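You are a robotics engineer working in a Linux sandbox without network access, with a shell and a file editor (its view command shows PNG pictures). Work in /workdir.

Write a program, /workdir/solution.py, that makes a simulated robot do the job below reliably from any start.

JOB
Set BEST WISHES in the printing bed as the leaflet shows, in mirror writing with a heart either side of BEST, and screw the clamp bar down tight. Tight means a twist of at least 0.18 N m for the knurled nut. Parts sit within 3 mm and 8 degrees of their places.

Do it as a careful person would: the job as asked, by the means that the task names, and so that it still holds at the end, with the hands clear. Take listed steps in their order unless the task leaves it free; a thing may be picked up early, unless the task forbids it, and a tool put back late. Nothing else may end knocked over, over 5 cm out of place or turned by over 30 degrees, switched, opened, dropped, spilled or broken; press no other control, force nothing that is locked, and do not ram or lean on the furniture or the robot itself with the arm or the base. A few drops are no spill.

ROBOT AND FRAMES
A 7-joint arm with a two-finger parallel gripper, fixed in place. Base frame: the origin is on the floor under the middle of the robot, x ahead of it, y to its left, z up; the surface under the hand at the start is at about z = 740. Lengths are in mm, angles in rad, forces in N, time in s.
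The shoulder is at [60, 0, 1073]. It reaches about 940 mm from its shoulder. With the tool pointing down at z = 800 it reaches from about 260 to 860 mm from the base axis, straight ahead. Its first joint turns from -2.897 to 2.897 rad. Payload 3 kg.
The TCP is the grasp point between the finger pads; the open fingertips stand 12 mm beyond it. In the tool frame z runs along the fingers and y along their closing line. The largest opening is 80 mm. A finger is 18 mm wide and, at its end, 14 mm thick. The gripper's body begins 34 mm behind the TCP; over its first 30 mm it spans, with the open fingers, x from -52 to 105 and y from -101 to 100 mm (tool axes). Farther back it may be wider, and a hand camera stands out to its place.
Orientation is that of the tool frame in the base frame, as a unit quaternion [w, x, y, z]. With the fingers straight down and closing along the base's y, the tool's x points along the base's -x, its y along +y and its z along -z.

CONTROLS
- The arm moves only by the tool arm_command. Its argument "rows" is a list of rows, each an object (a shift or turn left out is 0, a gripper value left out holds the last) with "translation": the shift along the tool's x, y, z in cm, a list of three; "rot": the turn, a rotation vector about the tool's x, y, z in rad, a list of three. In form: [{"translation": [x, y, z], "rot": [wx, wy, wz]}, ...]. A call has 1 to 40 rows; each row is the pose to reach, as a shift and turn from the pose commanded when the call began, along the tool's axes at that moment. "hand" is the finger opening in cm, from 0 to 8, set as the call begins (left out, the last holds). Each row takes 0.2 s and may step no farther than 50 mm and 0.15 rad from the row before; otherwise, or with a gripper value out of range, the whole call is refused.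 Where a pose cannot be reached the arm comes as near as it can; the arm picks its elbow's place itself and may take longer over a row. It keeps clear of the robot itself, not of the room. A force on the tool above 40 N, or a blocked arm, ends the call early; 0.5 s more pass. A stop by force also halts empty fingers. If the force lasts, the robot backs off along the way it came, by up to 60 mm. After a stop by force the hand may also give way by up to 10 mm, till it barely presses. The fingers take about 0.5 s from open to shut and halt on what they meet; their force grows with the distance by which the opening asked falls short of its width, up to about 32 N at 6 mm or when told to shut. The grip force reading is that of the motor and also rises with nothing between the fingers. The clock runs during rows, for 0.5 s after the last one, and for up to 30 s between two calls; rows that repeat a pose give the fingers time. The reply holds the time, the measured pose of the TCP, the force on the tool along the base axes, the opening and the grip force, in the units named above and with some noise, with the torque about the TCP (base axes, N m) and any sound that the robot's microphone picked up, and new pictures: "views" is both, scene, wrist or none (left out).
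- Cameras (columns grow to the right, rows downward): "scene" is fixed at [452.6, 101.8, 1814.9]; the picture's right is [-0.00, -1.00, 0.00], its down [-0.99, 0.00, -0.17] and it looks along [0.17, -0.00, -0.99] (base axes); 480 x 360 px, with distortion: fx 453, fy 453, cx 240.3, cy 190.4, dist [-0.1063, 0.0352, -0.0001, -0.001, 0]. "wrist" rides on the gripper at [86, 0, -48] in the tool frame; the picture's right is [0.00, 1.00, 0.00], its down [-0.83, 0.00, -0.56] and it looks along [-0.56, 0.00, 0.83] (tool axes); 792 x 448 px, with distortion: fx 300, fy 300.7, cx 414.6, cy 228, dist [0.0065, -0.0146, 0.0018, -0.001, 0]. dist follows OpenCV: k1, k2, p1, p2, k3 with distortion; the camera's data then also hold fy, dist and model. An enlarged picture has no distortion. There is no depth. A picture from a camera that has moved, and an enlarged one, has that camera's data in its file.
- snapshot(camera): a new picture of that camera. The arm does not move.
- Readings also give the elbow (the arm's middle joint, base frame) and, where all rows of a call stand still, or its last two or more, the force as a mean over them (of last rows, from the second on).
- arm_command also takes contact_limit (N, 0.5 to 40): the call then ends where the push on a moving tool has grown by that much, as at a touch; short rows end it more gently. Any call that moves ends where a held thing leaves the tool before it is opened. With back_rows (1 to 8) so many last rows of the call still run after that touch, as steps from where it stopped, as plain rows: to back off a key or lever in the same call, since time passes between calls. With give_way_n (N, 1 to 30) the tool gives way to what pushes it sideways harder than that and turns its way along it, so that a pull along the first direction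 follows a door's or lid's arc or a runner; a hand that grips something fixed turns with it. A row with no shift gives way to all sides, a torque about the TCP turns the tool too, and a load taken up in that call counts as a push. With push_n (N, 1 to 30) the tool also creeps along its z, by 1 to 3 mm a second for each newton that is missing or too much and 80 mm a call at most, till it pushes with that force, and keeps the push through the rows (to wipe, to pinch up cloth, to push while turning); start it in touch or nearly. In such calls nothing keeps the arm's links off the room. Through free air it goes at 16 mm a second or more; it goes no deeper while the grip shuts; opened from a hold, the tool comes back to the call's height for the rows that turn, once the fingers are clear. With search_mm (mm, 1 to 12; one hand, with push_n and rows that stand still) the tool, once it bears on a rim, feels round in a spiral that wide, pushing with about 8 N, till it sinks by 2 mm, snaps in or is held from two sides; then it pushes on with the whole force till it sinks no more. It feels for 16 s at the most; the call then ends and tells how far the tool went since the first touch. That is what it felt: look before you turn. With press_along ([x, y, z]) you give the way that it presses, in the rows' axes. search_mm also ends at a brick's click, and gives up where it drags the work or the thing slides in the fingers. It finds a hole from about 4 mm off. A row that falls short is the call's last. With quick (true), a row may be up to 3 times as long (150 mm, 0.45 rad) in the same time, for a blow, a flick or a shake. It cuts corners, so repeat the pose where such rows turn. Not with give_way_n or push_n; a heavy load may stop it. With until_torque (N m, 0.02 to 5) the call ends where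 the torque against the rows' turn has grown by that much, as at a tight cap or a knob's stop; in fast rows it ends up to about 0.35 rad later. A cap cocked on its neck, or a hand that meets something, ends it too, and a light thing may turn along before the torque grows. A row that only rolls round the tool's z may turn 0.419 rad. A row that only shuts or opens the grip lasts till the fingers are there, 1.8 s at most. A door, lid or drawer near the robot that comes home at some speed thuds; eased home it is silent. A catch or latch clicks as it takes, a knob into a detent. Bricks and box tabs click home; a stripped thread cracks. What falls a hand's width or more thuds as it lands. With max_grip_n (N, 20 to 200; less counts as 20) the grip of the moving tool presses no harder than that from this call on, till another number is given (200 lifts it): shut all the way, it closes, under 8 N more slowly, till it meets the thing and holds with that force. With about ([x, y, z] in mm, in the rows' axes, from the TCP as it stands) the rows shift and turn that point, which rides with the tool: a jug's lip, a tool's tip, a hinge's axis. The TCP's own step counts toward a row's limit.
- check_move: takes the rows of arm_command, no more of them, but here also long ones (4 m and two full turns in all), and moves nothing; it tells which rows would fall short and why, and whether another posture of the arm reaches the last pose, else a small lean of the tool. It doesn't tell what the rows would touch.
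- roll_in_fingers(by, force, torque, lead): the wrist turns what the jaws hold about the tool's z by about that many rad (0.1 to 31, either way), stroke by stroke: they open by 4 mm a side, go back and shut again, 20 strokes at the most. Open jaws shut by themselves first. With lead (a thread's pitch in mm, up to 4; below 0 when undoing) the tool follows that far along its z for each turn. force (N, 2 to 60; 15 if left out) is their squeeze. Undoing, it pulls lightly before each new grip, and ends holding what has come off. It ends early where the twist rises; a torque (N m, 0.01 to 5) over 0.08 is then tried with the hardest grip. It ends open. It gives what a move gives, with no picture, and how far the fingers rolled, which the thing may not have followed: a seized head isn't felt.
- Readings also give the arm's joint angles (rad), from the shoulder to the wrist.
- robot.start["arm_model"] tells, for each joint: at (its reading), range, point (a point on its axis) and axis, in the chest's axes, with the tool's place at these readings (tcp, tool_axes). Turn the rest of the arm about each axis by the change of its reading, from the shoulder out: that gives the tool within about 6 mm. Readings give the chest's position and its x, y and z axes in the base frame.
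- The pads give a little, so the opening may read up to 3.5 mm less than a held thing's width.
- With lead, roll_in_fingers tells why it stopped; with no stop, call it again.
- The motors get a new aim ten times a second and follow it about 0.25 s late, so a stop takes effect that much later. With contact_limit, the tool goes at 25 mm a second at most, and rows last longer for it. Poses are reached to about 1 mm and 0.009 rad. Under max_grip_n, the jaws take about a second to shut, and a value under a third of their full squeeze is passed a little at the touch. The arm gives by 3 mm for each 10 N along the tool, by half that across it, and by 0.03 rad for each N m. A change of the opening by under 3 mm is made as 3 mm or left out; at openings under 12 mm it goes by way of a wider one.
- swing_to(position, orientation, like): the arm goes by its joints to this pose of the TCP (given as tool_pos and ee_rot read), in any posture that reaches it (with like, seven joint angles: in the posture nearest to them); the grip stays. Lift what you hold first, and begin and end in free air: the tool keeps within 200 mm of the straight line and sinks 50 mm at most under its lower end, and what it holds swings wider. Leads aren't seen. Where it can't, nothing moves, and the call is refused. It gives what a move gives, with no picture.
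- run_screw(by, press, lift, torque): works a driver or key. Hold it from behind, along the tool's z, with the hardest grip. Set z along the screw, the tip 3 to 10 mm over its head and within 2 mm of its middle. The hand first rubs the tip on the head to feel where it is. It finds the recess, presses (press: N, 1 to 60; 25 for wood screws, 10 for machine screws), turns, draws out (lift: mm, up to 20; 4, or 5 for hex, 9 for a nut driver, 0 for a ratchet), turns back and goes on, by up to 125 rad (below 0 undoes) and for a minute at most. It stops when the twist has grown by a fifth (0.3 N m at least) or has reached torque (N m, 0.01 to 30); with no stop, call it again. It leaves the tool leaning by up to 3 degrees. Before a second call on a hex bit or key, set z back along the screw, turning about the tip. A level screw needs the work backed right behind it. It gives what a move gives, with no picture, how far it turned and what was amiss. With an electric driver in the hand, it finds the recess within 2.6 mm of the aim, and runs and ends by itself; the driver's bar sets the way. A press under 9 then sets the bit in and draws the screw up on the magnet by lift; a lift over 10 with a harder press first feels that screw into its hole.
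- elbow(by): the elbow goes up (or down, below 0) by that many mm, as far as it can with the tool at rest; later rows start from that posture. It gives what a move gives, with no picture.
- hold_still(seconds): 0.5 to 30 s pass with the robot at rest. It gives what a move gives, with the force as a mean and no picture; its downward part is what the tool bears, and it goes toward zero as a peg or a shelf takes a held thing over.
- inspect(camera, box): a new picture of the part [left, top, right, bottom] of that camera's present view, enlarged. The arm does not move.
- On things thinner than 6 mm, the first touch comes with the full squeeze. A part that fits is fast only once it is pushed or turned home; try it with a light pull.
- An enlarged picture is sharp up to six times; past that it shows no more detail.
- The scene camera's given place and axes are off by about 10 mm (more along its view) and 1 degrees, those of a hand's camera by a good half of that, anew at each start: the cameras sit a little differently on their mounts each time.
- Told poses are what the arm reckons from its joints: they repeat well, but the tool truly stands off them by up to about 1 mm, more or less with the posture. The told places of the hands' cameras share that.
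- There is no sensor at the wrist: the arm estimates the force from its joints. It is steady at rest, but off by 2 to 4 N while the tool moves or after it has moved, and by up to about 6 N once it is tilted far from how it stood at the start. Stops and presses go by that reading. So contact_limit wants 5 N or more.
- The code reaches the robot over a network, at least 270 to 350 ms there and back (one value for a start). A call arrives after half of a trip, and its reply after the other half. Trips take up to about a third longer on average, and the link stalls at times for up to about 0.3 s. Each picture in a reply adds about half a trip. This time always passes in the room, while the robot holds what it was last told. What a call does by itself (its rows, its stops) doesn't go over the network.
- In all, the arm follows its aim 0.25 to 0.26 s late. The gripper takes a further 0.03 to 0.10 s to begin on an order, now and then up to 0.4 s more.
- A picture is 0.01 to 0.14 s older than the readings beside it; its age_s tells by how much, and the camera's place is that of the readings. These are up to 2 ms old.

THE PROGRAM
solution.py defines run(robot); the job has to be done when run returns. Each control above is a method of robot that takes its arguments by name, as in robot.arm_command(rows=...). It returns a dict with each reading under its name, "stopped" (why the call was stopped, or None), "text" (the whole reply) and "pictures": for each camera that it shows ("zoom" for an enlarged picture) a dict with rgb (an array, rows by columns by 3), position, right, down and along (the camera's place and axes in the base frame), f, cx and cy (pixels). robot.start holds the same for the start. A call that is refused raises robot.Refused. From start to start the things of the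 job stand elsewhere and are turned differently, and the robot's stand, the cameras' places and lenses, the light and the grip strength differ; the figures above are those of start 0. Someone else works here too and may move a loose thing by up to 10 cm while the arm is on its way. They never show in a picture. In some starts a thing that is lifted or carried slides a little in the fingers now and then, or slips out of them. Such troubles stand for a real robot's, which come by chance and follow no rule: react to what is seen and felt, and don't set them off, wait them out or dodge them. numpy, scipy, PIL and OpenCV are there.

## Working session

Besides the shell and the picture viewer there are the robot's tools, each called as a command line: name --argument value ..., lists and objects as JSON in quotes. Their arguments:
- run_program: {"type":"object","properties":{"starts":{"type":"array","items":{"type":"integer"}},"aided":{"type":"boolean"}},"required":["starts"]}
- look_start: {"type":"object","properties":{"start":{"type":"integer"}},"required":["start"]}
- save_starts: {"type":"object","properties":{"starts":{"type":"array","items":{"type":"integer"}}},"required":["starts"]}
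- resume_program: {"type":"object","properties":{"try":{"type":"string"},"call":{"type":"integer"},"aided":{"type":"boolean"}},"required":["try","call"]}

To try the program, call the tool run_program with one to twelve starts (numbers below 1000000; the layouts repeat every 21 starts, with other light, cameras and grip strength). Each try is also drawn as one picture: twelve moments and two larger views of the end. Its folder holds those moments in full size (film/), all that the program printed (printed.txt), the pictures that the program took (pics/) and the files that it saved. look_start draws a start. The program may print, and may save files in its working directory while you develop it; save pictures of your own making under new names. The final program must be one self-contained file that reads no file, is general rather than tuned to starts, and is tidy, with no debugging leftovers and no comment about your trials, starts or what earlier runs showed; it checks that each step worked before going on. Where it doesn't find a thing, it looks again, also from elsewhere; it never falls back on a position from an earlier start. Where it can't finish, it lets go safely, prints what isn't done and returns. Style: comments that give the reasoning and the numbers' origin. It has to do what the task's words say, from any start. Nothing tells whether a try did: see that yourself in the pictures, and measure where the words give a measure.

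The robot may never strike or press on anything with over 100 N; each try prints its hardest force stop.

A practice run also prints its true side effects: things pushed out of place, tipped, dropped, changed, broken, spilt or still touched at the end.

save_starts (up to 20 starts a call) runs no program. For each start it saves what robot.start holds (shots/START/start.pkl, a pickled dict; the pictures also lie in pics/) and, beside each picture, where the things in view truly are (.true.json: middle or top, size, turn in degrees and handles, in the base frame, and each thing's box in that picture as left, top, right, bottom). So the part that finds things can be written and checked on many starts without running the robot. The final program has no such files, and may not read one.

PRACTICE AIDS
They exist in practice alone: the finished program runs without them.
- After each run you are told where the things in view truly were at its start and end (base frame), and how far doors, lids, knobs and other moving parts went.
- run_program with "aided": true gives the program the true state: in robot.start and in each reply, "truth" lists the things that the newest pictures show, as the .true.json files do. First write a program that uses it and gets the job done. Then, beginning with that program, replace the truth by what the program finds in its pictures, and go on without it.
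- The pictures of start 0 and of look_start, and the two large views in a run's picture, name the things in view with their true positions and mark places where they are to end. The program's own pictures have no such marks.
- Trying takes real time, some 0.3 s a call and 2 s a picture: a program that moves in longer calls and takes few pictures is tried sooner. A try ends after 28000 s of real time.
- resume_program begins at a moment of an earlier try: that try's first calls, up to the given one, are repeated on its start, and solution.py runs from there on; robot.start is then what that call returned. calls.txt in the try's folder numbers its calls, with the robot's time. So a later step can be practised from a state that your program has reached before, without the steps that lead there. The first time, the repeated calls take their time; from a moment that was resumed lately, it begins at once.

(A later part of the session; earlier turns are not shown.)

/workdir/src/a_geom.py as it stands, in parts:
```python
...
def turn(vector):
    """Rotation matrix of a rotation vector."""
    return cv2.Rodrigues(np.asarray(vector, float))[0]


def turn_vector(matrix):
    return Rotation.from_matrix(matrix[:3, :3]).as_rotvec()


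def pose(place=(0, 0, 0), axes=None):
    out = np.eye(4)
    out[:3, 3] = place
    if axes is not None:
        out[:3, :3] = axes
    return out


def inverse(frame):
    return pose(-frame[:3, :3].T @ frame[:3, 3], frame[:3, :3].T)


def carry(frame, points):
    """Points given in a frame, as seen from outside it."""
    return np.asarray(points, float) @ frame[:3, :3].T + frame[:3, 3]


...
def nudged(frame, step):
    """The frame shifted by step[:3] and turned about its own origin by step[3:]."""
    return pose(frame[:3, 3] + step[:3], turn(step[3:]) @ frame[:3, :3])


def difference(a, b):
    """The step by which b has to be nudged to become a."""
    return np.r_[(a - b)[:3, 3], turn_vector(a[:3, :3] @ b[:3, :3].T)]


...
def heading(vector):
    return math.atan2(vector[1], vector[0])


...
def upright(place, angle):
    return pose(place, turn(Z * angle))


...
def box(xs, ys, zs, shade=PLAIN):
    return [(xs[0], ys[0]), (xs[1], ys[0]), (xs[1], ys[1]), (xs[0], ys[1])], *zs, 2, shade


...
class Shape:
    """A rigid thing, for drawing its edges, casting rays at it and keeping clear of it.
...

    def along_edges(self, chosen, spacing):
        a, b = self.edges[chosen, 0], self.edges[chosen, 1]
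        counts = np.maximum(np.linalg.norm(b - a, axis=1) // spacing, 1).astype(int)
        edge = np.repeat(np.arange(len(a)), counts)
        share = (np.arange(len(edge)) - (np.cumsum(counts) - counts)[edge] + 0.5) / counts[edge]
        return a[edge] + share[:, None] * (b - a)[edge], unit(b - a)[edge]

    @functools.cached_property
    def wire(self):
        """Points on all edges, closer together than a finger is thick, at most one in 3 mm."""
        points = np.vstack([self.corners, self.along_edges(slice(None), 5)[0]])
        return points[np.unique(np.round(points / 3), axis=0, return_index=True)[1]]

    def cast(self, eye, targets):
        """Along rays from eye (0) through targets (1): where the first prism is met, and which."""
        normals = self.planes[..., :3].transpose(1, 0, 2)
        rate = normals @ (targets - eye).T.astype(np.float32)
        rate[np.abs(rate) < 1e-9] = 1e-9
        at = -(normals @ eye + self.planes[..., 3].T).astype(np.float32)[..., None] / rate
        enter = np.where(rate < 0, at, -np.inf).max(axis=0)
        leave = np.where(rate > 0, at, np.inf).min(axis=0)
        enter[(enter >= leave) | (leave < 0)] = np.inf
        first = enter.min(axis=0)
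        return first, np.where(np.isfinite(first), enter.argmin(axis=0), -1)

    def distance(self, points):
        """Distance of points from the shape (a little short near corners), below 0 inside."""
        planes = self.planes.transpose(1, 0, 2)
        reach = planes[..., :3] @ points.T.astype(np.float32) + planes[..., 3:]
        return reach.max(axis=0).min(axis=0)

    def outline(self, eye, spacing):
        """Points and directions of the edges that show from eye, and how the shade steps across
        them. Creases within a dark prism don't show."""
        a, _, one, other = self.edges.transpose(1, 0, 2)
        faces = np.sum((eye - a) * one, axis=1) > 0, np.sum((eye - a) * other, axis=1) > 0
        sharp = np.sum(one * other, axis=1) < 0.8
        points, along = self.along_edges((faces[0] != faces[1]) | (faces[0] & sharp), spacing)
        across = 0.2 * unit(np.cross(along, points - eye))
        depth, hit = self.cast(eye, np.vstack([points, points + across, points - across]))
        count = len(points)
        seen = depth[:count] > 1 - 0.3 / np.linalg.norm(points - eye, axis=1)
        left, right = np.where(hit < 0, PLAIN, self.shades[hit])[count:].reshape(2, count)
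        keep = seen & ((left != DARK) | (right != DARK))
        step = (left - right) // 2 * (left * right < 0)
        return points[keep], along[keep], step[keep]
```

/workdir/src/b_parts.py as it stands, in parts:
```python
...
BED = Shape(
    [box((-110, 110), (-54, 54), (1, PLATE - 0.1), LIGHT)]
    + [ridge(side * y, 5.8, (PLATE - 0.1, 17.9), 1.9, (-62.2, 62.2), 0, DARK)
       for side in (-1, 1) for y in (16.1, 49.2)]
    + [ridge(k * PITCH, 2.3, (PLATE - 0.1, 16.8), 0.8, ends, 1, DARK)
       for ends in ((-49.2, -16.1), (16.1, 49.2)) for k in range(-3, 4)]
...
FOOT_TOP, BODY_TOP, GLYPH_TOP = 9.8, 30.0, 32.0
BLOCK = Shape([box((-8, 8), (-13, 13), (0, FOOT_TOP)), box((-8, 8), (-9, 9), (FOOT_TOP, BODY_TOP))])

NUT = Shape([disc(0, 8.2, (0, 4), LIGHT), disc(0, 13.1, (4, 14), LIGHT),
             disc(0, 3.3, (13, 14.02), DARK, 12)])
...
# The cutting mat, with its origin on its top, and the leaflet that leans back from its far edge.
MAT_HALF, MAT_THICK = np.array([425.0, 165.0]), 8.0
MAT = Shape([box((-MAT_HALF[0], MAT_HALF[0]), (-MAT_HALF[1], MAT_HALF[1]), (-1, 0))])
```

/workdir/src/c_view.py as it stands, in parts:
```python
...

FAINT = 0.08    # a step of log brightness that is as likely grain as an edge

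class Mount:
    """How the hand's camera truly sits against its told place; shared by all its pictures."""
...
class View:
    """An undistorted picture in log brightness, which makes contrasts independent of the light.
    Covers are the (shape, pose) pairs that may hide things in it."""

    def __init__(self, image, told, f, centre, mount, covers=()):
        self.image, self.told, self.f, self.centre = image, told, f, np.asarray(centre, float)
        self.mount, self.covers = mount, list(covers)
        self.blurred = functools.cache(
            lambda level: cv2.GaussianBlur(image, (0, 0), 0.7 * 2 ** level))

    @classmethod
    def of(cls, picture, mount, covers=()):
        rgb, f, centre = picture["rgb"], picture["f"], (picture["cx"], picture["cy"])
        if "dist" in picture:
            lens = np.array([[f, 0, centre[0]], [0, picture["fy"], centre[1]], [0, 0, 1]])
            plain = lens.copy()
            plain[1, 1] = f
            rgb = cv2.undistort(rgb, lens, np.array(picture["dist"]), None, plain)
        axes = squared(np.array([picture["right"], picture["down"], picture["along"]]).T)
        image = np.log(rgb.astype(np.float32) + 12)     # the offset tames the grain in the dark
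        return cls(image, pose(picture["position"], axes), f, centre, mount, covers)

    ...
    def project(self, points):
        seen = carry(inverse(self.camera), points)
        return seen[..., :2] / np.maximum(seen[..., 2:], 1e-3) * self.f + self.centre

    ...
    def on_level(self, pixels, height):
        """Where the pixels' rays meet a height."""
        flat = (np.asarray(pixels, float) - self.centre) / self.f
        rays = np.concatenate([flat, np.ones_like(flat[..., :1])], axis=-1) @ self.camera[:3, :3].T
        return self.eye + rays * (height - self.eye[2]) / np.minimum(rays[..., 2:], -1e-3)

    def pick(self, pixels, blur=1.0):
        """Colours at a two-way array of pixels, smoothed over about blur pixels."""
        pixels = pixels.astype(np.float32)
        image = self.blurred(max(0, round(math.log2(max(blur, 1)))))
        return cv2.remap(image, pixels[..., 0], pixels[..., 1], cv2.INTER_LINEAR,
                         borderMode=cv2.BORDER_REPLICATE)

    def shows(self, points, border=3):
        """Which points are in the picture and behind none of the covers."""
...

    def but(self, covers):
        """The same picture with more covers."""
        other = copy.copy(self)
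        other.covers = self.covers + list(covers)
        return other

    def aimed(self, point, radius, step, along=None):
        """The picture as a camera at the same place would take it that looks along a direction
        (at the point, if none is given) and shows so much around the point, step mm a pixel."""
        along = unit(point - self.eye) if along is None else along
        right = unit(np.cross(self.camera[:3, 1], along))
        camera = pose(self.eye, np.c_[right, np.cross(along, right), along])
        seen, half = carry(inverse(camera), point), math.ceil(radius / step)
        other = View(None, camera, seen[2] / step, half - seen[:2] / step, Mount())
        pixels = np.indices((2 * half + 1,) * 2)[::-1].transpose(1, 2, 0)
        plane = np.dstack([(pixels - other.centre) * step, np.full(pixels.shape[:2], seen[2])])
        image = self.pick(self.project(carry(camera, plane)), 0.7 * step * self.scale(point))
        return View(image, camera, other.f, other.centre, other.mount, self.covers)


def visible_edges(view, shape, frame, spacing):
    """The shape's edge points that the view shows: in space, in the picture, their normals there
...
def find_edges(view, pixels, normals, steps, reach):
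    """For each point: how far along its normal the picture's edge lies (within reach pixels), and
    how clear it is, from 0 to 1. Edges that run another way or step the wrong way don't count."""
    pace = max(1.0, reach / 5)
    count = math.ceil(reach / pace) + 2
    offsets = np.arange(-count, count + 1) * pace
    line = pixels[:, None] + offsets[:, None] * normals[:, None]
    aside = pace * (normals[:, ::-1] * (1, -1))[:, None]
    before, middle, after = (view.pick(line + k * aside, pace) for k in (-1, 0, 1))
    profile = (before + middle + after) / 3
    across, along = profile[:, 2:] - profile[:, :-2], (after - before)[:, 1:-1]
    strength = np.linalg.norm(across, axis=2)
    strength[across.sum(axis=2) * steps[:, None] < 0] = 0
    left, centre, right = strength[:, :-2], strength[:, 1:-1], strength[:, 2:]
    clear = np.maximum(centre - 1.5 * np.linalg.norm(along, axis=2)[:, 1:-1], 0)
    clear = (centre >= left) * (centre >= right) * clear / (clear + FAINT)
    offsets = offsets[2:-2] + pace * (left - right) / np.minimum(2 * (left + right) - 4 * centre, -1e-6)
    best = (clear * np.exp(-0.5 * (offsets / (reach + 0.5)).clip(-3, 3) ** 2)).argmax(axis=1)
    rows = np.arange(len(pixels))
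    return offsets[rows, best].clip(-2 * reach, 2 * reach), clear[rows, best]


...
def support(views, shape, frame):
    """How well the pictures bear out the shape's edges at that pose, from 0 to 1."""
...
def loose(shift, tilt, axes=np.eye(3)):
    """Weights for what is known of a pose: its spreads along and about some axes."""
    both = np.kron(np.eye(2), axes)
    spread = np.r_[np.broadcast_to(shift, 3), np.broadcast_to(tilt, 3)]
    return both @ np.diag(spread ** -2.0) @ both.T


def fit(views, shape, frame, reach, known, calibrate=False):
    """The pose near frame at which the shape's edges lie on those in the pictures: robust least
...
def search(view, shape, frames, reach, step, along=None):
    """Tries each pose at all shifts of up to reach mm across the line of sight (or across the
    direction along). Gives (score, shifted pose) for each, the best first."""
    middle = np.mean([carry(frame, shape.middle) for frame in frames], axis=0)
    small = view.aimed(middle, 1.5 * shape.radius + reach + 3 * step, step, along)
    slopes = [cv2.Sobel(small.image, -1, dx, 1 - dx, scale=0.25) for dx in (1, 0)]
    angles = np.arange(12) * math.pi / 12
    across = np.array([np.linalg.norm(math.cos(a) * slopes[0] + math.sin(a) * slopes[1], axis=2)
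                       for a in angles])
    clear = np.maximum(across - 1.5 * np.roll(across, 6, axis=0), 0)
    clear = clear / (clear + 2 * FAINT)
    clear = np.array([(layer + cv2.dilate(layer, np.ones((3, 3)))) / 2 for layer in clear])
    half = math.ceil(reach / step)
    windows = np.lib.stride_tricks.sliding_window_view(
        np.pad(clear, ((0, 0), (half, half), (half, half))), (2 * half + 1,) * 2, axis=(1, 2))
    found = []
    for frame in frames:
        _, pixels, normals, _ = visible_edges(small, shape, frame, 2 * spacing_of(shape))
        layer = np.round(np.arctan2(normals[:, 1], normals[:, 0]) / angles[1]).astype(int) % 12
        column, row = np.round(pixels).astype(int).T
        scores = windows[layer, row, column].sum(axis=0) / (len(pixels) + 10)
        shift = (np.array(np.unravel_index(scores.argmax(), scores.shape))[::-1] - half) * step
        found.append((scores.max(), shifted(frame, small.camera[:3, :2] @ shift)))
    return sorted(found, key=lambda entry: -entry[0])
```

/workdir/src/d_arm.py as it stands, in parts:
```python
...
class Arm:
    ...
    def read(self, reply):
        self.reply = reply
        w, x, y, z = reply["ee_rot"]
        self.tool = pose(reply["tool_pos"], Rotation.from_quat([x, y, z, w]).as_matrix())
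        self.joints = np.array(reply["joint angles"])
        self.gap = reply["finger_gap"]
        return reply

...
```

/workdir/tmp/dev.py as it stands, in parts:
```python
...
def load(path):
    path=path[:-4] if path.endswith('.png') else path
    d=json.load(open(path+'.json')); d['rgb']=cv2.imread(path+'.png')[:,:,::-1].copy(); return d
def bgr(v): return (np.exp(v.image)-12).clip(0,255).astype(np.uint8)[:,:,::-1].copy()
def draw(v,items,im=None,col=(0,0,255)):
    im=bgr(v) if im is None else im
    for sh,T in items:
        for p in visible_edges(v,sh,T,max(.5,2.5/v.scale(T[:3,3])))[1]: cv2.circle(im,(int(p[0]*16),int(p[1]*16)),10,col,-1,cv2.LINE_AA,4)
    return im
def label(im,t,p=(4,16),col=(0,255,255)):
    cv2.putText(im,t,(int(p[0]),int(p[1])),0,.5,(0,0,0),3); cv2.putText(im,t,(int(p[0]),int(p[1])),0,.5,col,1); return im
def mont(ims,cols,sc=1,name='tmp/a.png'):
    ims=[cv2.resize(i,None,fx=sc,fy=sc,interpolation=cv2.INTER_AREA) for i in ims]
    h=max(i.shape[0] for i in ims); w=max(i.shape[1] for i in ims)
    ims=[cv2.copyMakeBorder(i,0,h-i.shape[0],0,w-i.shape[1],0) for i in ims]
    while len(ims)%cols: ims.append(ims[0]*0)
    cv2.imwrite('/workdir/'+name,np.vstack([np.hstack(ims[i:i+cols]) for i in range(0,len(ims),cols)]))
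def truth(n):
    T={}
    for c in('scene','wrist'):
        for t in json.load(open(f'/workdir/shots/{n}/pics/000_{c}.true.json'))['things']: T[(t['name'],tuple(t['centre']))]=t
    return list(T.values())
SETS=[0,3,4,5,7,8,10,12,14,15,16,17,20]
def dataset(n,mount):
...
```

View /workdir/tmp/a.png

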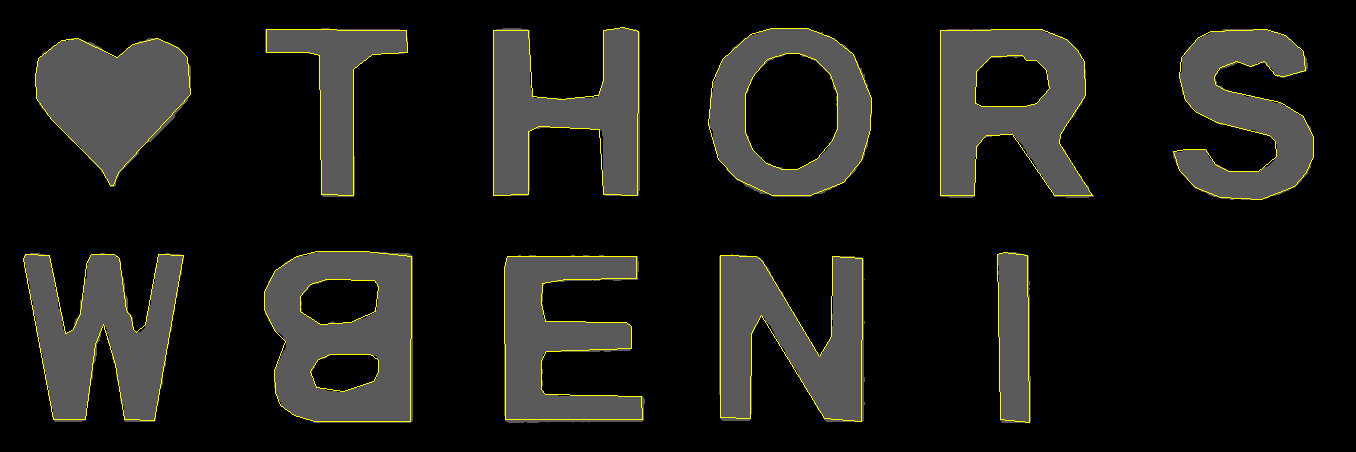

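```bash
cd /workdir && python3 - <<'E'
s=open('src/b_parts.py').read()
s=s.replace('''NUT = Shape(''','''# Outlines of the glyphs as one reads them, in 0.1 mm; "/" begins a hole. N, O and R are spares.
# Both broad sides of a letter's block bear it again in print, readable and smaller.
GLYPHS = {
    "heart": "0,-61 -9,-46 -50,-6 -63,12 -64,30 -58,46 -43,58 -28,60 -12,55 0,42 12,55 28,60 "
             "43,58 58,46 64,30 63,12 50,-6 9,-46",
    "B": "-60,68 -60,-68 20,-68 42,-62 55,-48 60,-30 53,-7 33,3 47,14 53,32 47,54 33,65 12,68 / "
         "-31,47 10,47 23,40 23,22 10,13 -31,13 / -31,-9 14,-9 30,-19 30,-37 14,-47 -31,-47",
    "E": "-56,68 -56,-68 56,-68 56,-46 -26,-46 -26,-11 47,-11 47,12 -26,12 -26,46 52,46 52,68",
    "H": "-59,68 -59,-68 -29,-68 -29,-11 29,-11 29,-68 59,-68 59,68 29,68 29,13 -29,13 -29,68",
    "I": "-14,68 -14,-68 14,-68 14,68",
    "S": "-22,68 -38,61 -50,46 -52,30 -47,11 -38,1 -21,-7 19,-17 27,-24 26,-37 12,-46 -12,-46 "
         "-23,-40 -30,-27 -57,-30 -52,-46 -38,-61 -18,-69 15,-69 41,-60 52,-48 57,-34 56,-17 "
         "48,-1 30,10 -14,21 -23,29 -21,41 -5,47 16,44 26,31 52,35 48,51 34,64 17,69",
    "T": "-58,68 -58,46 -14,46 -14,-68 14,-68 14,46 58,46 58,68",
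    "W": "-65,68 -41,-68 -14,-68 0,24 15,-68 42,-68 65,68 43,68 29,-28 12,68 -12,68 -29,-28 -43,68",
    "N": "-58,68 -58,-68 -32,-68 -32,33 25,-68 58,-68 58,68 32,68 32,-32 -26,68",
    "O": "-14,69 -36,61 -55,43 -66,12 -66,-12 -57,-41 -40,-59 -14,-69 14,-69 40,-59 57,-41 "
         "66,-12 66,12 55,43 36,61 14,69 / -7,46 7,46 25,38 37,14 37,-14 25,-37 7,-46 -7,-46 "
         "-25,-37 -37,-14 -37,14 -25,38",
    "R": "-63,68 -63,-68 -33,-68 -33,-16 -2,-16 30,-68 63,-68 26,-11 46,0 56,16 56,41 42,61 "
         "18,68 / -33,46 10,46 26,34 26,18 12,5 -33,5",
}
PRINT_SCALE, PRINT_MIDDLE = 0.72, 20.0

NUT = Shape(''')
open('src/b_parts.py','w').write(s)
s=open('src/c_view.py').read()
s=s.replace('''    """An undistorted picture in log brightness, which makes contrasts independent of the light.
    Covers are the (shape, pose) pairs that may hide things in it."""''','''    """An undistorted picture. Covers are the (shape, pose) pairs that may hide things in it."""''')
s=s.replace('''image = np.log(rgb.astype(np.float32) + 12)     # the offset tames the grain in the dark''','''image = rgb.astype(np.float32) + 12     # contrasts are ratios; this tames grain in the dark''')
s=s.replace("a step of log brightness that","a relative step of brightness that")
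s=s.replace('''    clear = np.maximum(centre - 1.5 * np.linalg.norm(along, axis=2)[:, 1:-1], 0)
    clear = (centre >= left) * (centre >= right) * clear / (clear + FAINT)
''','''    across, along = (np.linalg.norm(slope / profile[:, 1:-1], axis=2) for slope in (across, along))
    clear = np.maximum(across - 1.5 * along, 0)[:, 1:-1]
    clear = (centre > left) * (centre >= right) * clear / (clear + FAINT)
''')
s=s.replace('''    slopes = [cv2.Sobel(small.image, -1, dx, 1 - dx, scale=0.25) for dx in (1, 0)]
''','''    slopes = small.slopes()
''')
s=s.replace('''    def but(self, covers):''','''    def slopes(self):
        """Relative steps of each colour over two pixels, to the right and downward."""
        return [cv2.Sobel(np.log(self.image), -1, dx, 1 - dx, scale=0.25) for dx in (1, 0)]

    def rays(self):
        """For each pixel, the point on its ray that lies 100 mm ahead."""
        pixels = np.indices(self.image.shape[:2])[::-1].transpose(1, 2, 0)
        flat = (pixels - self.centre) / self.f
        return carry(self.camera, 100 * np.dstack([flat, np.ones(flat.shape[:2])]))

    def but(self, covers):''')
s=s.replace('''        other = View(None, camera, seen[2] / step, half - seen[:2] / step, Mount())
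        pixels = np.indices((2 * half + 1,) * 2)[::-1].transpose(1, 2, 0)
        plane = np.dstack([(pixels - other.centre) * step, np.full(pixels.shape[:2], seen[2])])
        image = self.pick(self.project(carry(camera, plane)), 0.7 * step * self.scale(point))
        return View(image, camera, other.f, other.centre, other.mount, self.covers)
''','''        image = np.zeros((2 * half + 1, 2 * half + 1, 3), np.float32)
        other = View(image, camera, seen[2] / step, half - seen[:2] / step, Mount(), self.covers)
        image[:] = self.pick(self.project(other.rays()), 0.7 * step * self.scale(point))
        return other
''')
s+='''

@functools.cache
def glyph_sheets():
    """The glyphs as bitmaps 24 mm wide with 0.1 mm to a pixel, stacked along the last axis."""
    sheets = np.zeros((len(GLYPHS), 241, 241), np.uint8)
    for sheet, text in zip(sheets, GLYPHS.values()):
        rings = [np.array([pair.split(",") for pair in ring.split()], np.int32) + 120
                 for ring in text.split("/")]
        cv2.fillPoly(sheet, rings, 1)
    return sheets.transpose(1, 2, 0).astype(np.float32)


def glyph_ink(right, up):
    column, row = (np.clip(np.round(10 * mm + 120), 0, 240).astype(int) for mm in (right, up))
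    return glyph_sheets()[row, column]


def misprint(views, frame):
    """How badly the ink that shows on a block at that pose agrees with each glyph (mean square;
    a row each, the second column for the block turned round), and the mm² of its top and of its
    printed sides that this rests on."""
    errors, whole, areas = np.zeros((len(GLYPHS), 2)), 0.0, np.zeros(2)
    for view in views:
        middle = carry(frame, (0, 0, 21))
        step = max(0.3, 0.7 / view.scale(middle))
        small = view.aimed(middle, 18, step)
        size, back = small.image.shape[0], inverse(frame)
        eye, targets = carry(back, small.eye), carry(back, small.rays().reshape(-1, 3))
        hits = eye + np.minimum(BLOCK.cast(eye, targets)[0], 1e3)[:, None] * (targets - eye)
        x, y, z = hits.T
        shown = view.shows(carry(frame, hits))
        wall = shown & (z > FOOT_TOP + 1.5) & (z < BODY_TOP - 1)
        top = shown & (abs(z - BODY_TOP) < 0.01) & (abs(x) < 7.3) & (abs(y) < 8.3)
        side = wall & (abs(abs(y) - 9) < 0.01) & (abs(x) < 7.2)
        flank = wall & (abs(abs(x) - 8) < 0.01) & (abs(y) < 8.2)
        green, seen, mask = small.image[..., 1].ravel(), np.zeros(size * size), np.zeros(size * size)
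        for face in (top, side, flank):
            if face.sum() * step ** 2 > 25:
                # Ink has about 0.3 of the bare wood's brightness, the shade beside it over 0.8.
                seen[face] = np.clip((0.85 - green[face] / np.percentile(green[face], 92)) / 0.5, 0, 1)
                mask[face] = step ** 2
        drawn = np.zeros((size * size, len(GLYPHS), 2), np.float32)
        for height in np.linspace(BODY_TOP, GLYPH_TOP, 4) if eye[2] > GLYPH_TOP else ():
            raised = eye + (targets - eye) * (height - eye[2]) / np.minimum(targets - eye, -1e-6)[:, 2:]
            drawn = np.maximum(drawn, np.dstack([glyph_ink(-way * raised[:, 0], way * raised[:, 1])
                                                 for way in (1, -1)]))
        printed = glyph_ink(-np.sign(y) * x / PRINT_SCALE, (z - PRINT_MIDDLE) / PRINT_SCALE)
        drawn[side, 1:] = printed[side, 1:, None]
        drawn = cv2.GaussianBlur(drawn.reshape(size, size, -1), (0, 0), 1.0)
        rows, columns = np.nonzero(mask.reshape(size, size)[2:-2, 2:-2])
        seen = seen.reshape(size, size)[rows + 2, columns + 2, None]
        slack = 2 if step < 0.4 else 1
        squares = [np.sum((drawn[rows + 2 + down, columns + 2 + right] - seen) ** 2, axis=0)
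                   for down in range(-slack, slack + 1) for right in range(-slack, slack + 1)]
        errors += np.min(squares, axis=0).reshape(-1, 2)
        whole += len(rows)
        areas = np.maximum(areas, [mask[top].sum(), mask[side].sum()])
    return errors / max(whole, 1), areas


def spots(view, height):
    """Places at that height where sharp edges run in all directions within a block's size,
    the plainest first. The wood's grain, the mat's grid and straight borders don't give these."""
    scale = view.scale(view.on_level(np.array(view.image.shape[1::-1]) / 2, height))
    right, down = (cv2.GaussianBlur(slope, (0, 0), 0.7) for slope in view.slopes())
    size = np.sum(right ** 2 + down ** 2, axis=2)
    weight = size / (size ** 2 + 0.2 ** 4)
    xx, xy, yy = (cv2.GaussianBlur(np.sum(a * b, axis=2) * weight, (0, 0), 8 * scale)
                  for a, b in ((right, right), (right, down), (down, down)))
    busy = ((xx + yy) / 2 - np.hypot((xx - yy) / 2, xy)) * scale
    rows, columns = np.nonzero((busy > 0.02) & (busy == cv2.dilate(busy, np.ones((int(24 * scale) | 1,) * 2))))
    order = np.argsort(-busy[rows, columns])
    return view.on_level(np.c_[columns, rows][order], height), busy[rows, columns][order]
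'''
open('src/c_view.py','w').write(s)
s=open('tmp/dev.py').read()
s=s.replace("(np.exp(v.image)-12)","(v.image-12)")
open('tmp/dev.py','w').write(s)
E
cd tmp && cat > t1.py <<'E'
from dev import *
from scipy.optimize import least_squares
res={}
for n in SETS:
    m=Mount(); D=dataset(n,m); t=time.time(); v=D['over'][0]; M=D['mat']
    best=[]
    for x in(-220,0,220):
        best+=search(v,BED,[M@upright((x,0,0),a) for a in np.radians(np.arange(-90,90,4))],140,2.5,-Z)[:2]
    best.sort(key=lambda e:-e[0])
    B=fit([v],BED,best[0][1],6,loose((20,20,8),(.01,.01,.2)))
    vs=D['bed']
    Bs=[fit([w],BED,search(w,BED,[nudged(B,np.r_[0,0,dz,0,0,a]) for a in(-.03,0,.03) for dz in(-10,0,10)],30,1.5)[0][1],6,loose(20,.03)) for w in vs]
    s1=[round(support([w],BED,b),2) for w,b in zip(vs,Bs)]
    px=[w.project(carry(b,BED.corners)) for w,b in zip(vs,Bs)]
    B=upright([*B[:2,3],748],heading(B[:3,0]))
    def miss(x):
        m.shift=nudged(np.eye(4),x[:6]); b=nudged(B,np.r_[x[6:8],0,0,0,x[8]])
        return np.concatenate([(w.project(carry(b,BED.corners))-p).ravel() for w,p in zip(vs,px)])
    r=least_squares(miss,np.zeros(9),loss='soft_l1',x_scale='jac'); miss(r.x); B=nudged(B,np.r_[r.x[6:8],0,0,0,r.x[8]])
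    B1=fit(vs,BED,B,2,loose((9,9,.3),(.002,.002,.1)),True)
    print(n,np.array(s1),np.array([round(support([w],BED,B1),2) for w in vs]),B1[:3,3],B1[:2,2]*1000,difference(m.shift,np.eye(4))*[1,1,1,1000,1000,1000],[t['centre'] for t in truth(n) if 'bed' in t['name']])
    res[n]=(B1,m.shift)
pickle.dump(res,open('cal.pkl','wb'))
E
python3 t1.py
cat > t4.py <<'E'
from dev import *
cal=pickle.load(open('cal.pkl','rb')); ims=[]
n=int(sys.argv[1]); m=Mount(); m.shift=cal[n][1]; D=dataset(n,m)
for v in D['tile']:
    im=bgr(v)
    for p,b in zip(*spots(v,768)):
        uv=v.project(p); cv2.circle(im,(int(uv[0]),int(uv[1])),4,(0,0,255),-1); label(im,'%.0f'%(b*100),uv+8)
    ims.append(im)
mont(ims,3,.8)
E
python3 t4.py 17
```

```text
0 [0.8  0.75 0.8  0.76 0.77] [0.78 0.74 0.76 0.72 0.76] [775.63  97.89 748.2 ] [0.39 0.35] [ 2.02  0.86 -9.99  0.25 -2.51  0.85] [[776.0, 98.0, 763.0]]
3 [0.8  0.73 0.85 0.76 0.76] [0.72 0.73 0.83 0.7  0.75] [715.08 149.84 747.95] [-0.49  1.  ] [-3.11 -3.42 -3.07 -8.78 -0.12 -9.13] [[715.0, 150.0, 763.0]]
4 [0.8  0.72 0.85 0.81 0.77] [0.75 0.7  0.83 0.78 0.77] [726.37 122.8  748.13] [-0.74  0.26] [ 1.46 -6.69  1.98  0.52 -3.04 -1.11] [[726.0, 122.0, 763.0]]
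5 [0.74 0.62 0.76 0.62 0.65] [0.71 0.6  0.74 0.6  0.63] [610.92 541.46 747.76] [-0.02 -0.48] [ 1.79 -1.27  4.84  2.9  -0.84  1.34] [[612.0, 541.0, 763.0]]
7 [0.8  0.72 0.8  0.7  0.76] [0.74 0.7  0.79 0.65 0.75] [628.28 127.85 747.94] [-0.91  0.83] [ 4.6   0.06 -2.86 -2.1  -5.55  1.13] [[628.0, 128.0, 763.0]]
8 [0.81 0.78 0.85 0.76 0.78] [0.77 0.75 0.69 0.74 0.76] [714.69 149.98 747.6 ] [-0.82  0.51] [-0.46  0.49  6.59 -3.05  6.51 -4.88] [[715.0, 150.0, 763.0]]
10 [0.82 0.73 0.82 0.7  0.82] [0.81 0.72 0.81 0.63 0.8 ] [710.89 144.78 748.17] [0.25 0.61] [  0.23   3.37   2.89  -2.72   2.1  -12.13] [[711.0, 145.0, 763.0]]
12 [0.81 0.72 0.8  0.77 0.76] [0.71 0.66 0.79 0.69 0.75] [803.16 135.41 747.72] [-0.55 -3.38] [-4.15  4.38  2.75 -6.51  0.95 -1.85] [[802.0, 136.0, 763.0]]
14 [0.82 0.72 0.86 0.78 0.8 ] [0.8  0.72 0.85 0.76 0.78] [715.11  50.46 748.34] [-0.34  0.24] [  2.75   0.13 -11.88   6.22  -9.71   0.35] [[715.0, 50.0, 763.0]]
15 [0.79 0.69 0.79 0.72 0.71] [0.71 0.65 0.75 0.71 0.69] [768.47 100.28 747.51] [-0.07  1.21] [ -1.76   4.82   1.2   -7.42 -14.07   5.1 ] [[768.0, 101.0, 763.0]]
16 [0.8  0.59 0.82 0.7  0.71] [0.77 0.58 0.82 0.68 0.7 ] [712.44  50.89 748.01] [-0.52  0.61] [ 6.06  4.42  9.15 -6.65  4.81 -6.49] [[712.0, 51.0, 763.0]]
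17 [0.8  0.74 0.86 0.76 0.77] [0.78 0.71 0.85 0.74 0.77] [715.39 150.48 747.92] [-0.92  0.66] [ -3.73  -0.17  -0.12   0.15  -5.41 -12.37] [[715.0, 150.0, 763.0]]
20 [0.8  0.78 0.83 0.73 0.83] [0.77 0.77 0.82 0.7  0.8 ] [691.2   90.48 748.83] [-0.74 -0.14] [-0.3   3.19  3.95  6.01  3.44 -4.45] [[690.0, 90.0, 763.0]]
```

View /workdir/tmp/a.png

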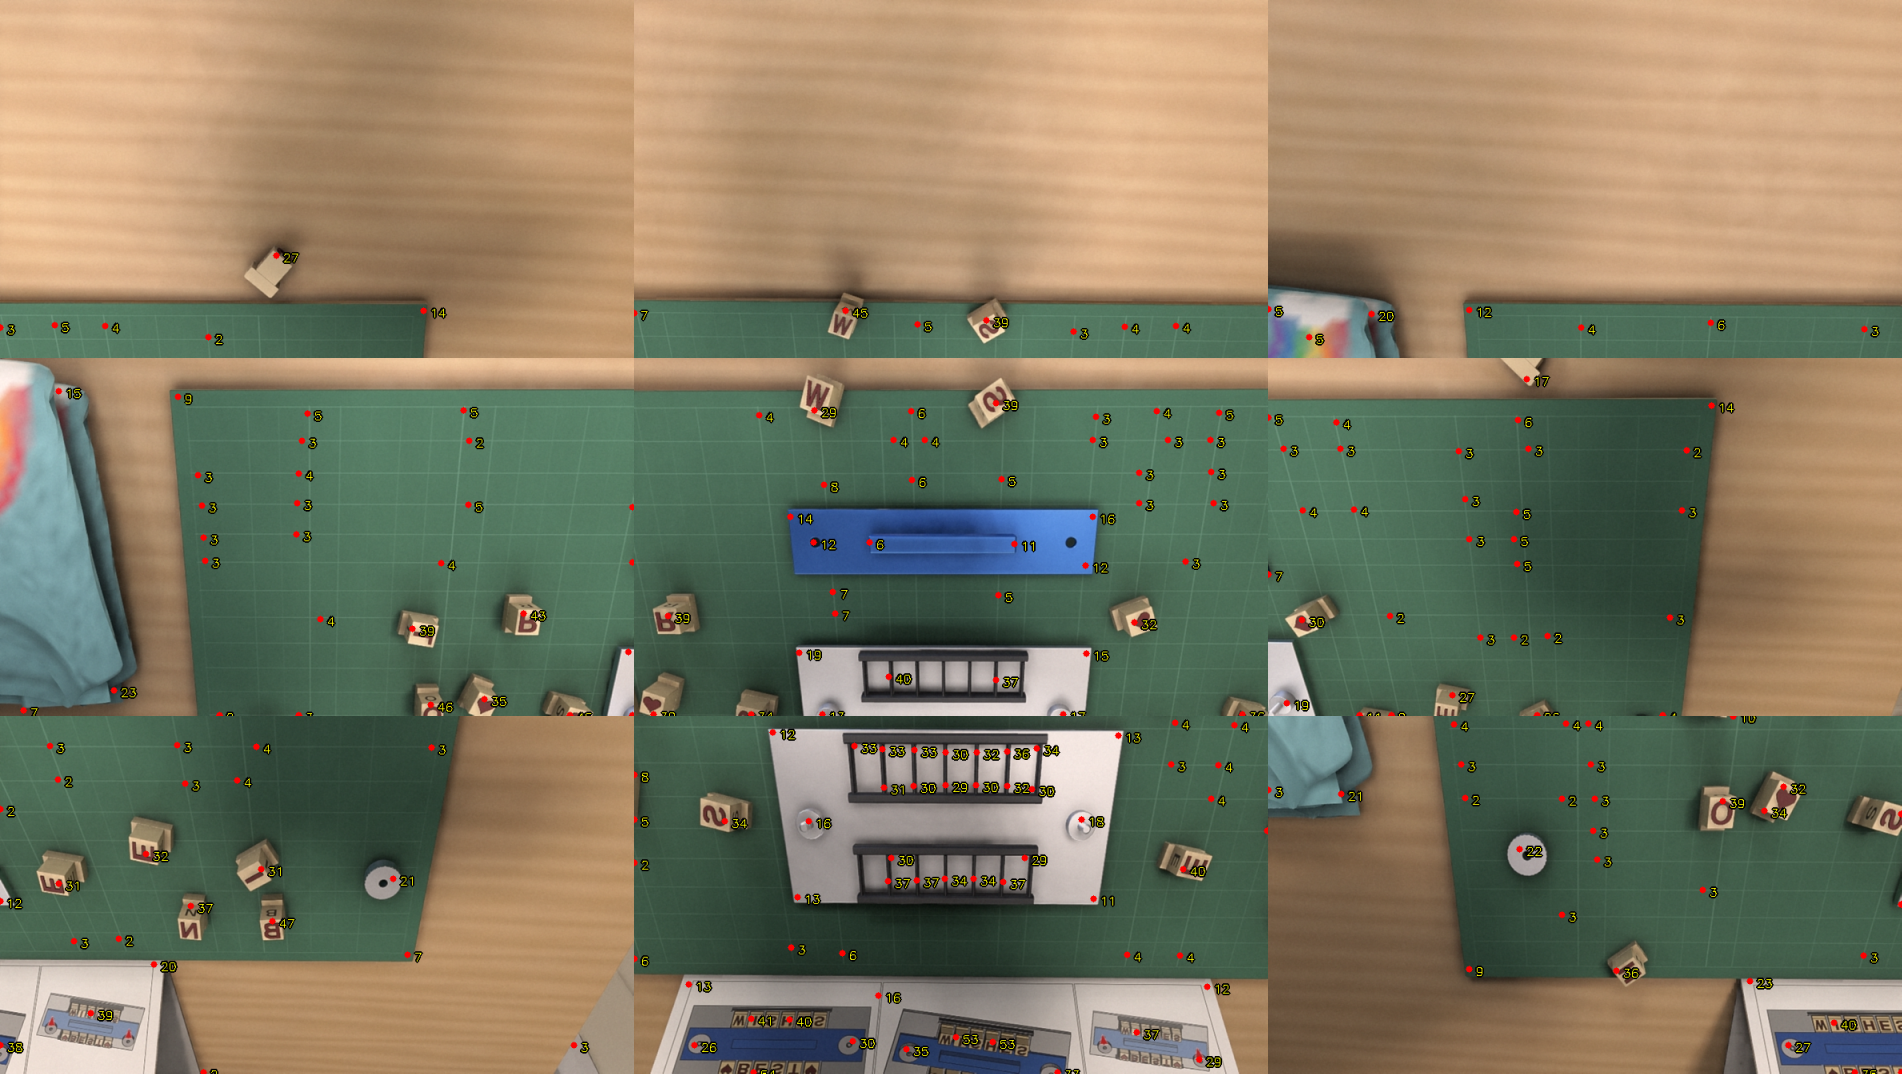

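```bash
cd /workdir/tmp && cat > t5.py <<'E'
from dev import *
cal=pickle.load(open('cal.pkl','rb')); ims=[]
for n in SETS:
    m=Mount(); m.shift=cal[n][1]; D=dataset(n,m); vs=D['tile']+D['over']+D['last']
    M=fit(vs,MAT,D['mat'],15,loose((20,20,.2),(.001,.001,.1)))
    o=[]
    for v in vs:
        P,px,nr,st=visible_edges(v,MAT,M,5); 
        if len(P)<3: continue
        sc=v.scale(P.mean(0)); of,cl=find_edges(v,px,nr,st,5*sc)
        Q=carry(inverse(M),v.on_level(px+nr*of[:,None],748)); P=carry(inverse(M),P); o.append(np.c_[P[:,:2],Q[:,:2]][cl>.6])
    o=np.vstack(o)
    e=[np.median(o[np.abs(o[:,a]-s*MAT_HALF[a])<.01,2+a]) for a in(0,1) for s in(-1,1)]
    lf=[t for t in json.load(open(f'/workdir/shots/{n}/pics/000_scene.true.json'))['things'] if 'leaf' in t['name']]
    print(n,M[:3,3],round(math.degrees(heading(M[:3,1])),1),np.array(e),(M-D['mat'])[:3,3],lf)
    v=D['leaflet'][0]
    if n in(0,3,5,8,12,14,16,17,20):
        im=bgr(v); L=M@pose((0,187,-8),turn(-X*.52))
        for p in v.project(carry(L,[(x,0,z) for x in(-215,215) for z in(0,305)])): cv2.circle(im,(int(p[0]),int(p[1])),4,(0,0,255),-1)
        ims.append(im[::-1,::-1].copy())
    cal[n]=(*cal[n][:2],M)
pickle.dump(cal,open('cal.pkl','wb'))
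mont(ims,3,.8)
E
python3 t5.py
```

```text
0 [698.49  92.69 748.94] 1.9 [-433.39  426.14 -165.24  173.2 ] [-3.78 -2.5   0.94] []
3 [653.79 143.73 748.97] 0.3 [-433.33  425.14 -165.    174.35] [ -2.21 -10.27   0.97] []
4 [655.7  145.8  748.53] 0.0 [-432.78  426.39 -165.25  173.87] [-10.3   -2.2    0.53] []
5 [571.78 495.87 748.16] 45.1 [-435.1   424.08 -165.42  172.38] [-0.35 -6.12  0.16] []
7 [655.45 145.12 748.21] -0.1 [-431.36  426.58 -165.33  173.11] [-2.55 -0.88  0.21] []
8 [654.44 145.16 748.87] 0.0 [-430.76  426.48 -165.65  172.85] [ 2.44 -0.84  0.87] []
10 [654.19  94.8  748.09] -0.1 [-429.85  424.45 -164.    172.18] [ 3.1  -6.77  0.09] []
12 [700.54  94.59 747.6 ] 0.0 [-434.12  424.25 -165.63  162.88] [ 0.57 -8.84 -0.4 ] []
14 [659.65  44.3  748.63] -0.9 [-419.83  425.6  -166.58  168.08] [-4.35 -9.7   0.63] []
15 [707.41  93.76 748.31] 1.6 [-431.24  425.75 -164.62  172.54] [  6.65 -14.1    0.31] []
16 [646.09  45.05 747.49] 0.5 [-427.79  426.05 -165.4   165.66] [ 2.09  5.05 -0.51] []
17 [655.53 155.51 747.83] 0.1 [-424.14  434.24 -165.44  172.51] [-4.47 -6.49 -0.17] []
20 [629.55  97.71 748.11] 0.7 [-421.32  425.18 -165.28  174.25] [-2.67 -5.29  0.11] []
```

View /workdir/tmp/a.png

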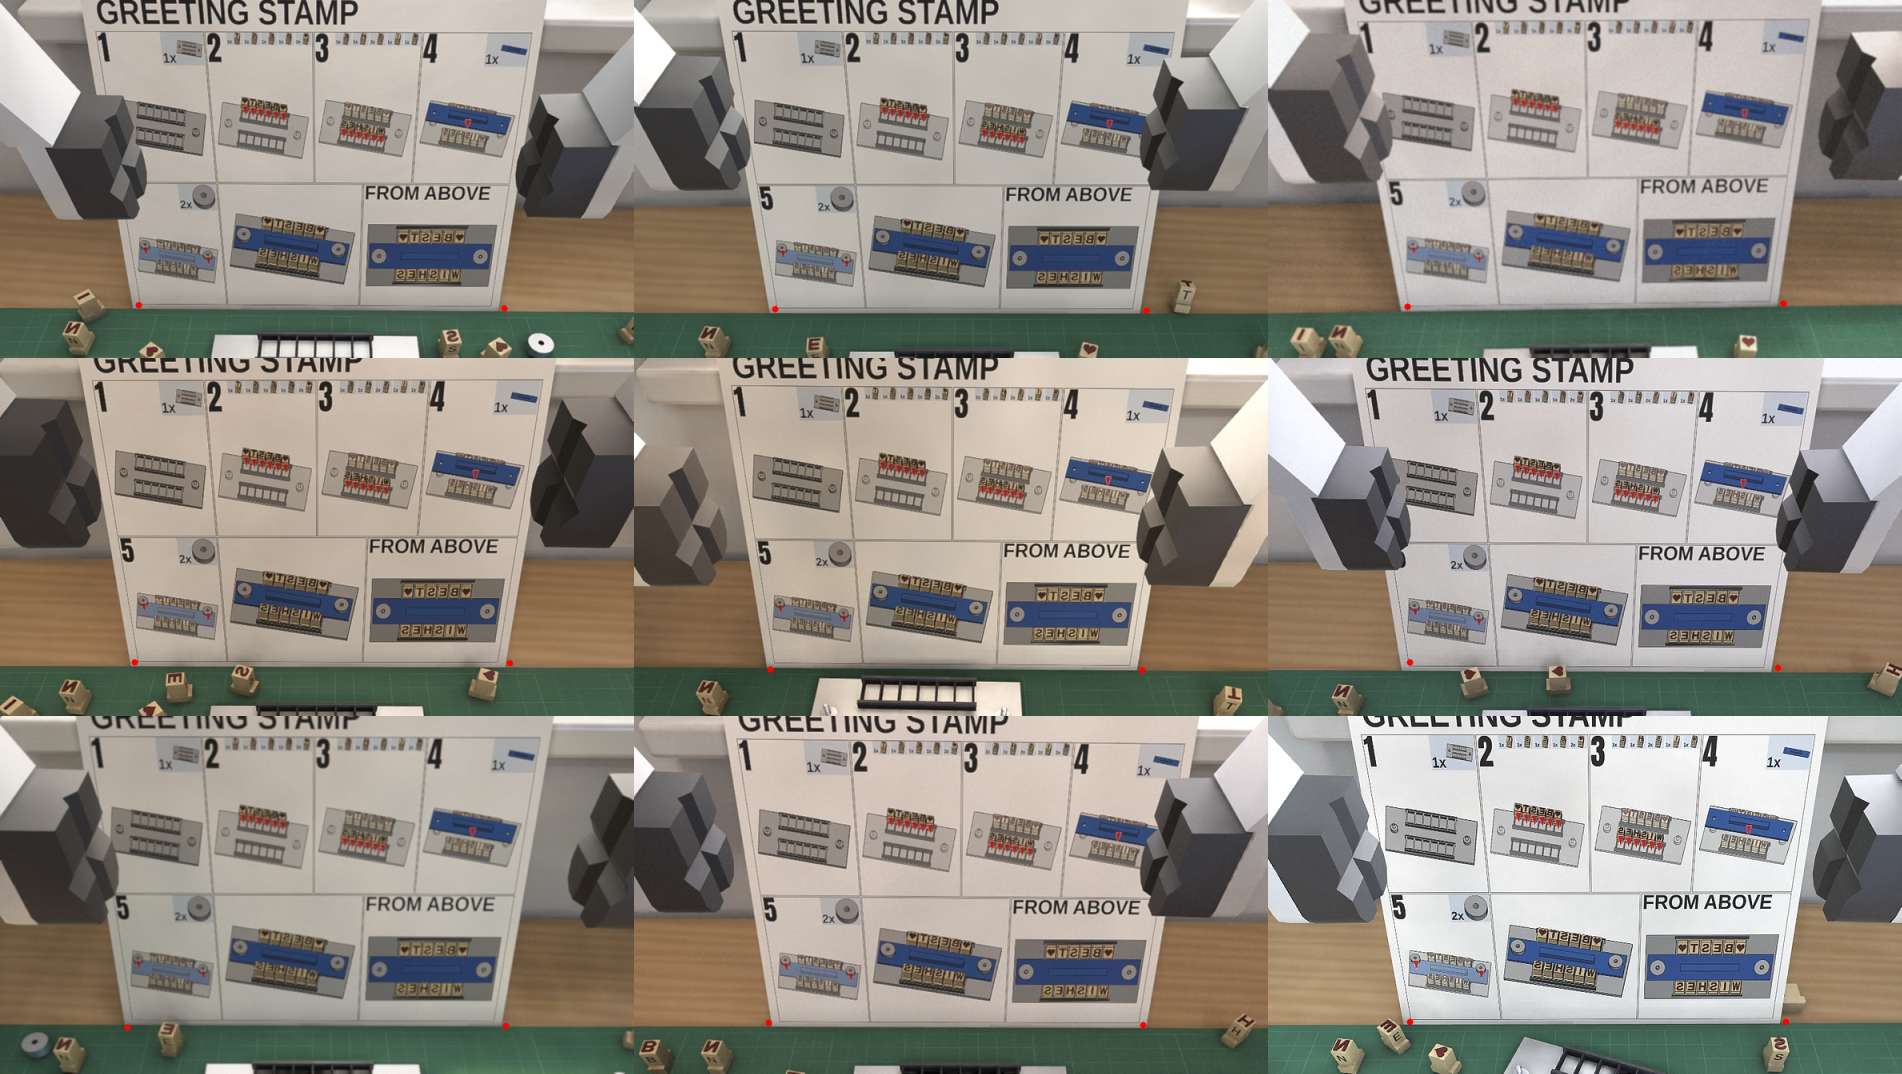

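```bash
cd /workdir && sed -i 's/np.array(\[425.0, 165.0\])/np.array([430.0, 170.0])/' src/b_parts.py && cd tmp && cat > t6.py <<'E'
from dev import *
from scipy.optimize import least_squares
cal=pickle.load(open('cal.pkl','rb')); ims=[]
LF=Shape([box((-215,215),(0,2),(0,305))])
for n in SETS:
    m=Mount(); m.shift=cal[n][1]; D=dataset(n,m); vs=D['tile']+D['over']+D['last']
    M=fit(vs,MAT,cal[n][2],10,loose((20,20,.02),(.0001,.0001,.1)))
    L=fit(vs+D['leaflet'],LF,M@pose((0,187,-8),turn(-X*.52)),12,loose(15,.05)); l=inverse(M)@L
    o=[]
    for v in vs+D['leaflet']:
        P,px,nr,st=visible_edges(v,LF,L,5); 
        if len(P)<3: continue
        sc=v.scale(P.mean(0)); of,cl=find_edges(v,px,nr,st,8*sc); w=copy.copy(v); w.told=inverse(L@pose(axes=turn(X*math.pi/2)))@v.told
        Q=w.on_level(px+nr*of[:,None],0); P=carry(inverse(L),P); o.append(np.c_[P[:,[0,2]],Q[:,:2]][cl>.4])
    o=np.vstack(o); e=[np.median(o[np.abs(o[:,a]-s)<.01,2+a]) for a,s in((0,-215),(0,215),(1,0),(1,305))]
    print(n,M[:3,3],round(math.degrees(heading(M[:3,1])),1),round(support(vs,MAT,M),2),l[:3,3],np.degrees(turn_vector(l)),np.array(e))
    cal[n]=(*cal[n][:2],M)
    if n==20: ims=[draw(v,[(LF,L),(MAT,M)]) for v in(D['tile'][6],D['tile'][8],D['last'][0])]+[bgr(v) for v in D['close']]; print(len(D['close']))
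pickle.dump(cal,open('cal.pkl','wb'))
mont(ims[:9],3,.8)
E
python3 t6.py
```

```text
0 [702.98  97.58 748.92] 2.0 0.49 [  3.84 174.75  -6.76] [-33.39   1.42   2.42] [-215.14  213.61    0.05     nan]
3 [658.69 148.31 748.97] 0.3 0.47 [  2.42 176.29  -8.03] [-32.68   1.38   2.55] [-215.11  214.86    0.25     nan]
4 [660.1  150.61 748.51] -0.1 0.55 [  4.65 175.78  -7.39] [-31.99   1.43   2.24] [-215.21  214.56    0.04     nan]
5 [568.55 498.87 748.15] 44.8 0.38 [  1.31 180.36  -8.97] [-31.86   1.23   3.15] [-215.12  214.9     0.2      nan]
7 [658.41 149.89 748.21] -0.4 0.47 [  4.86 178.27  -8.44] [-31.7    1.4    2.37] [-215.32  214.95   -0.04     nan]
8 [658.52 149.9  748.85] 0.0 0.47 [  4.15 175.17  -8.37] [-31.56   1.21   2.26] [-214.89  214.22    0.11     nan]
10 [656.68 100.02 748.09] -0.3 0.32 [  0.64 177.77  -6.71] [-31.99   1.18   3.38] [-215.09  214.7     0.14     nan]
12 [709.62  99.72 747.59] -0.2 0.55 [  3.61 177.26  -8.48] [-30.83   1.19   2.3 ] [-215.09  214.23    0.06     nan]
14 [659.77  49.93 748.62] 0.0 0.48 [  0.79 171.86  -3.55] [-32.26   0.96   1.14] [-211.54  214.72    0.17     nan]
15 [712.13  98.58 748.3 ] 1.3 0.37 [  4.97 176.28  -8.04] [-31.26   1.19   1.62] [-215.02  214.57   -0.08     nan]
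16 [651.29  50.35 747.51] 0.5 0.33 [ -2.29 176.66  -1.7 ] [-29.75  -0.18  -0.99] [-209.41  214.97    0.23     nan]
17 [659.48 150.43 747.81] 0.3 0.53 [ -1.26 178.18 -10.43] [-30.44  -0.82  -1.63] [-215.11  214.51   -0.07     nan]
20 [634.43 102.96 748.12] 0.7 0.49 [  2.89 175.67  -6.36] [-32.84   1.76   3.02] [-215.05  214.79   -0.14     nan]
2
numpy/_core/fromnumeric.py:3860: RuntimeWarning: Mean of empty slice.
  return _methods._mean(a, axis=axis, dtype=dtype,
numpy/_core/_methods.py:144: RuntimeWarning: invalid value encountered in scalar divide
  ret = ret.dtype.type(ret / rcount)
```

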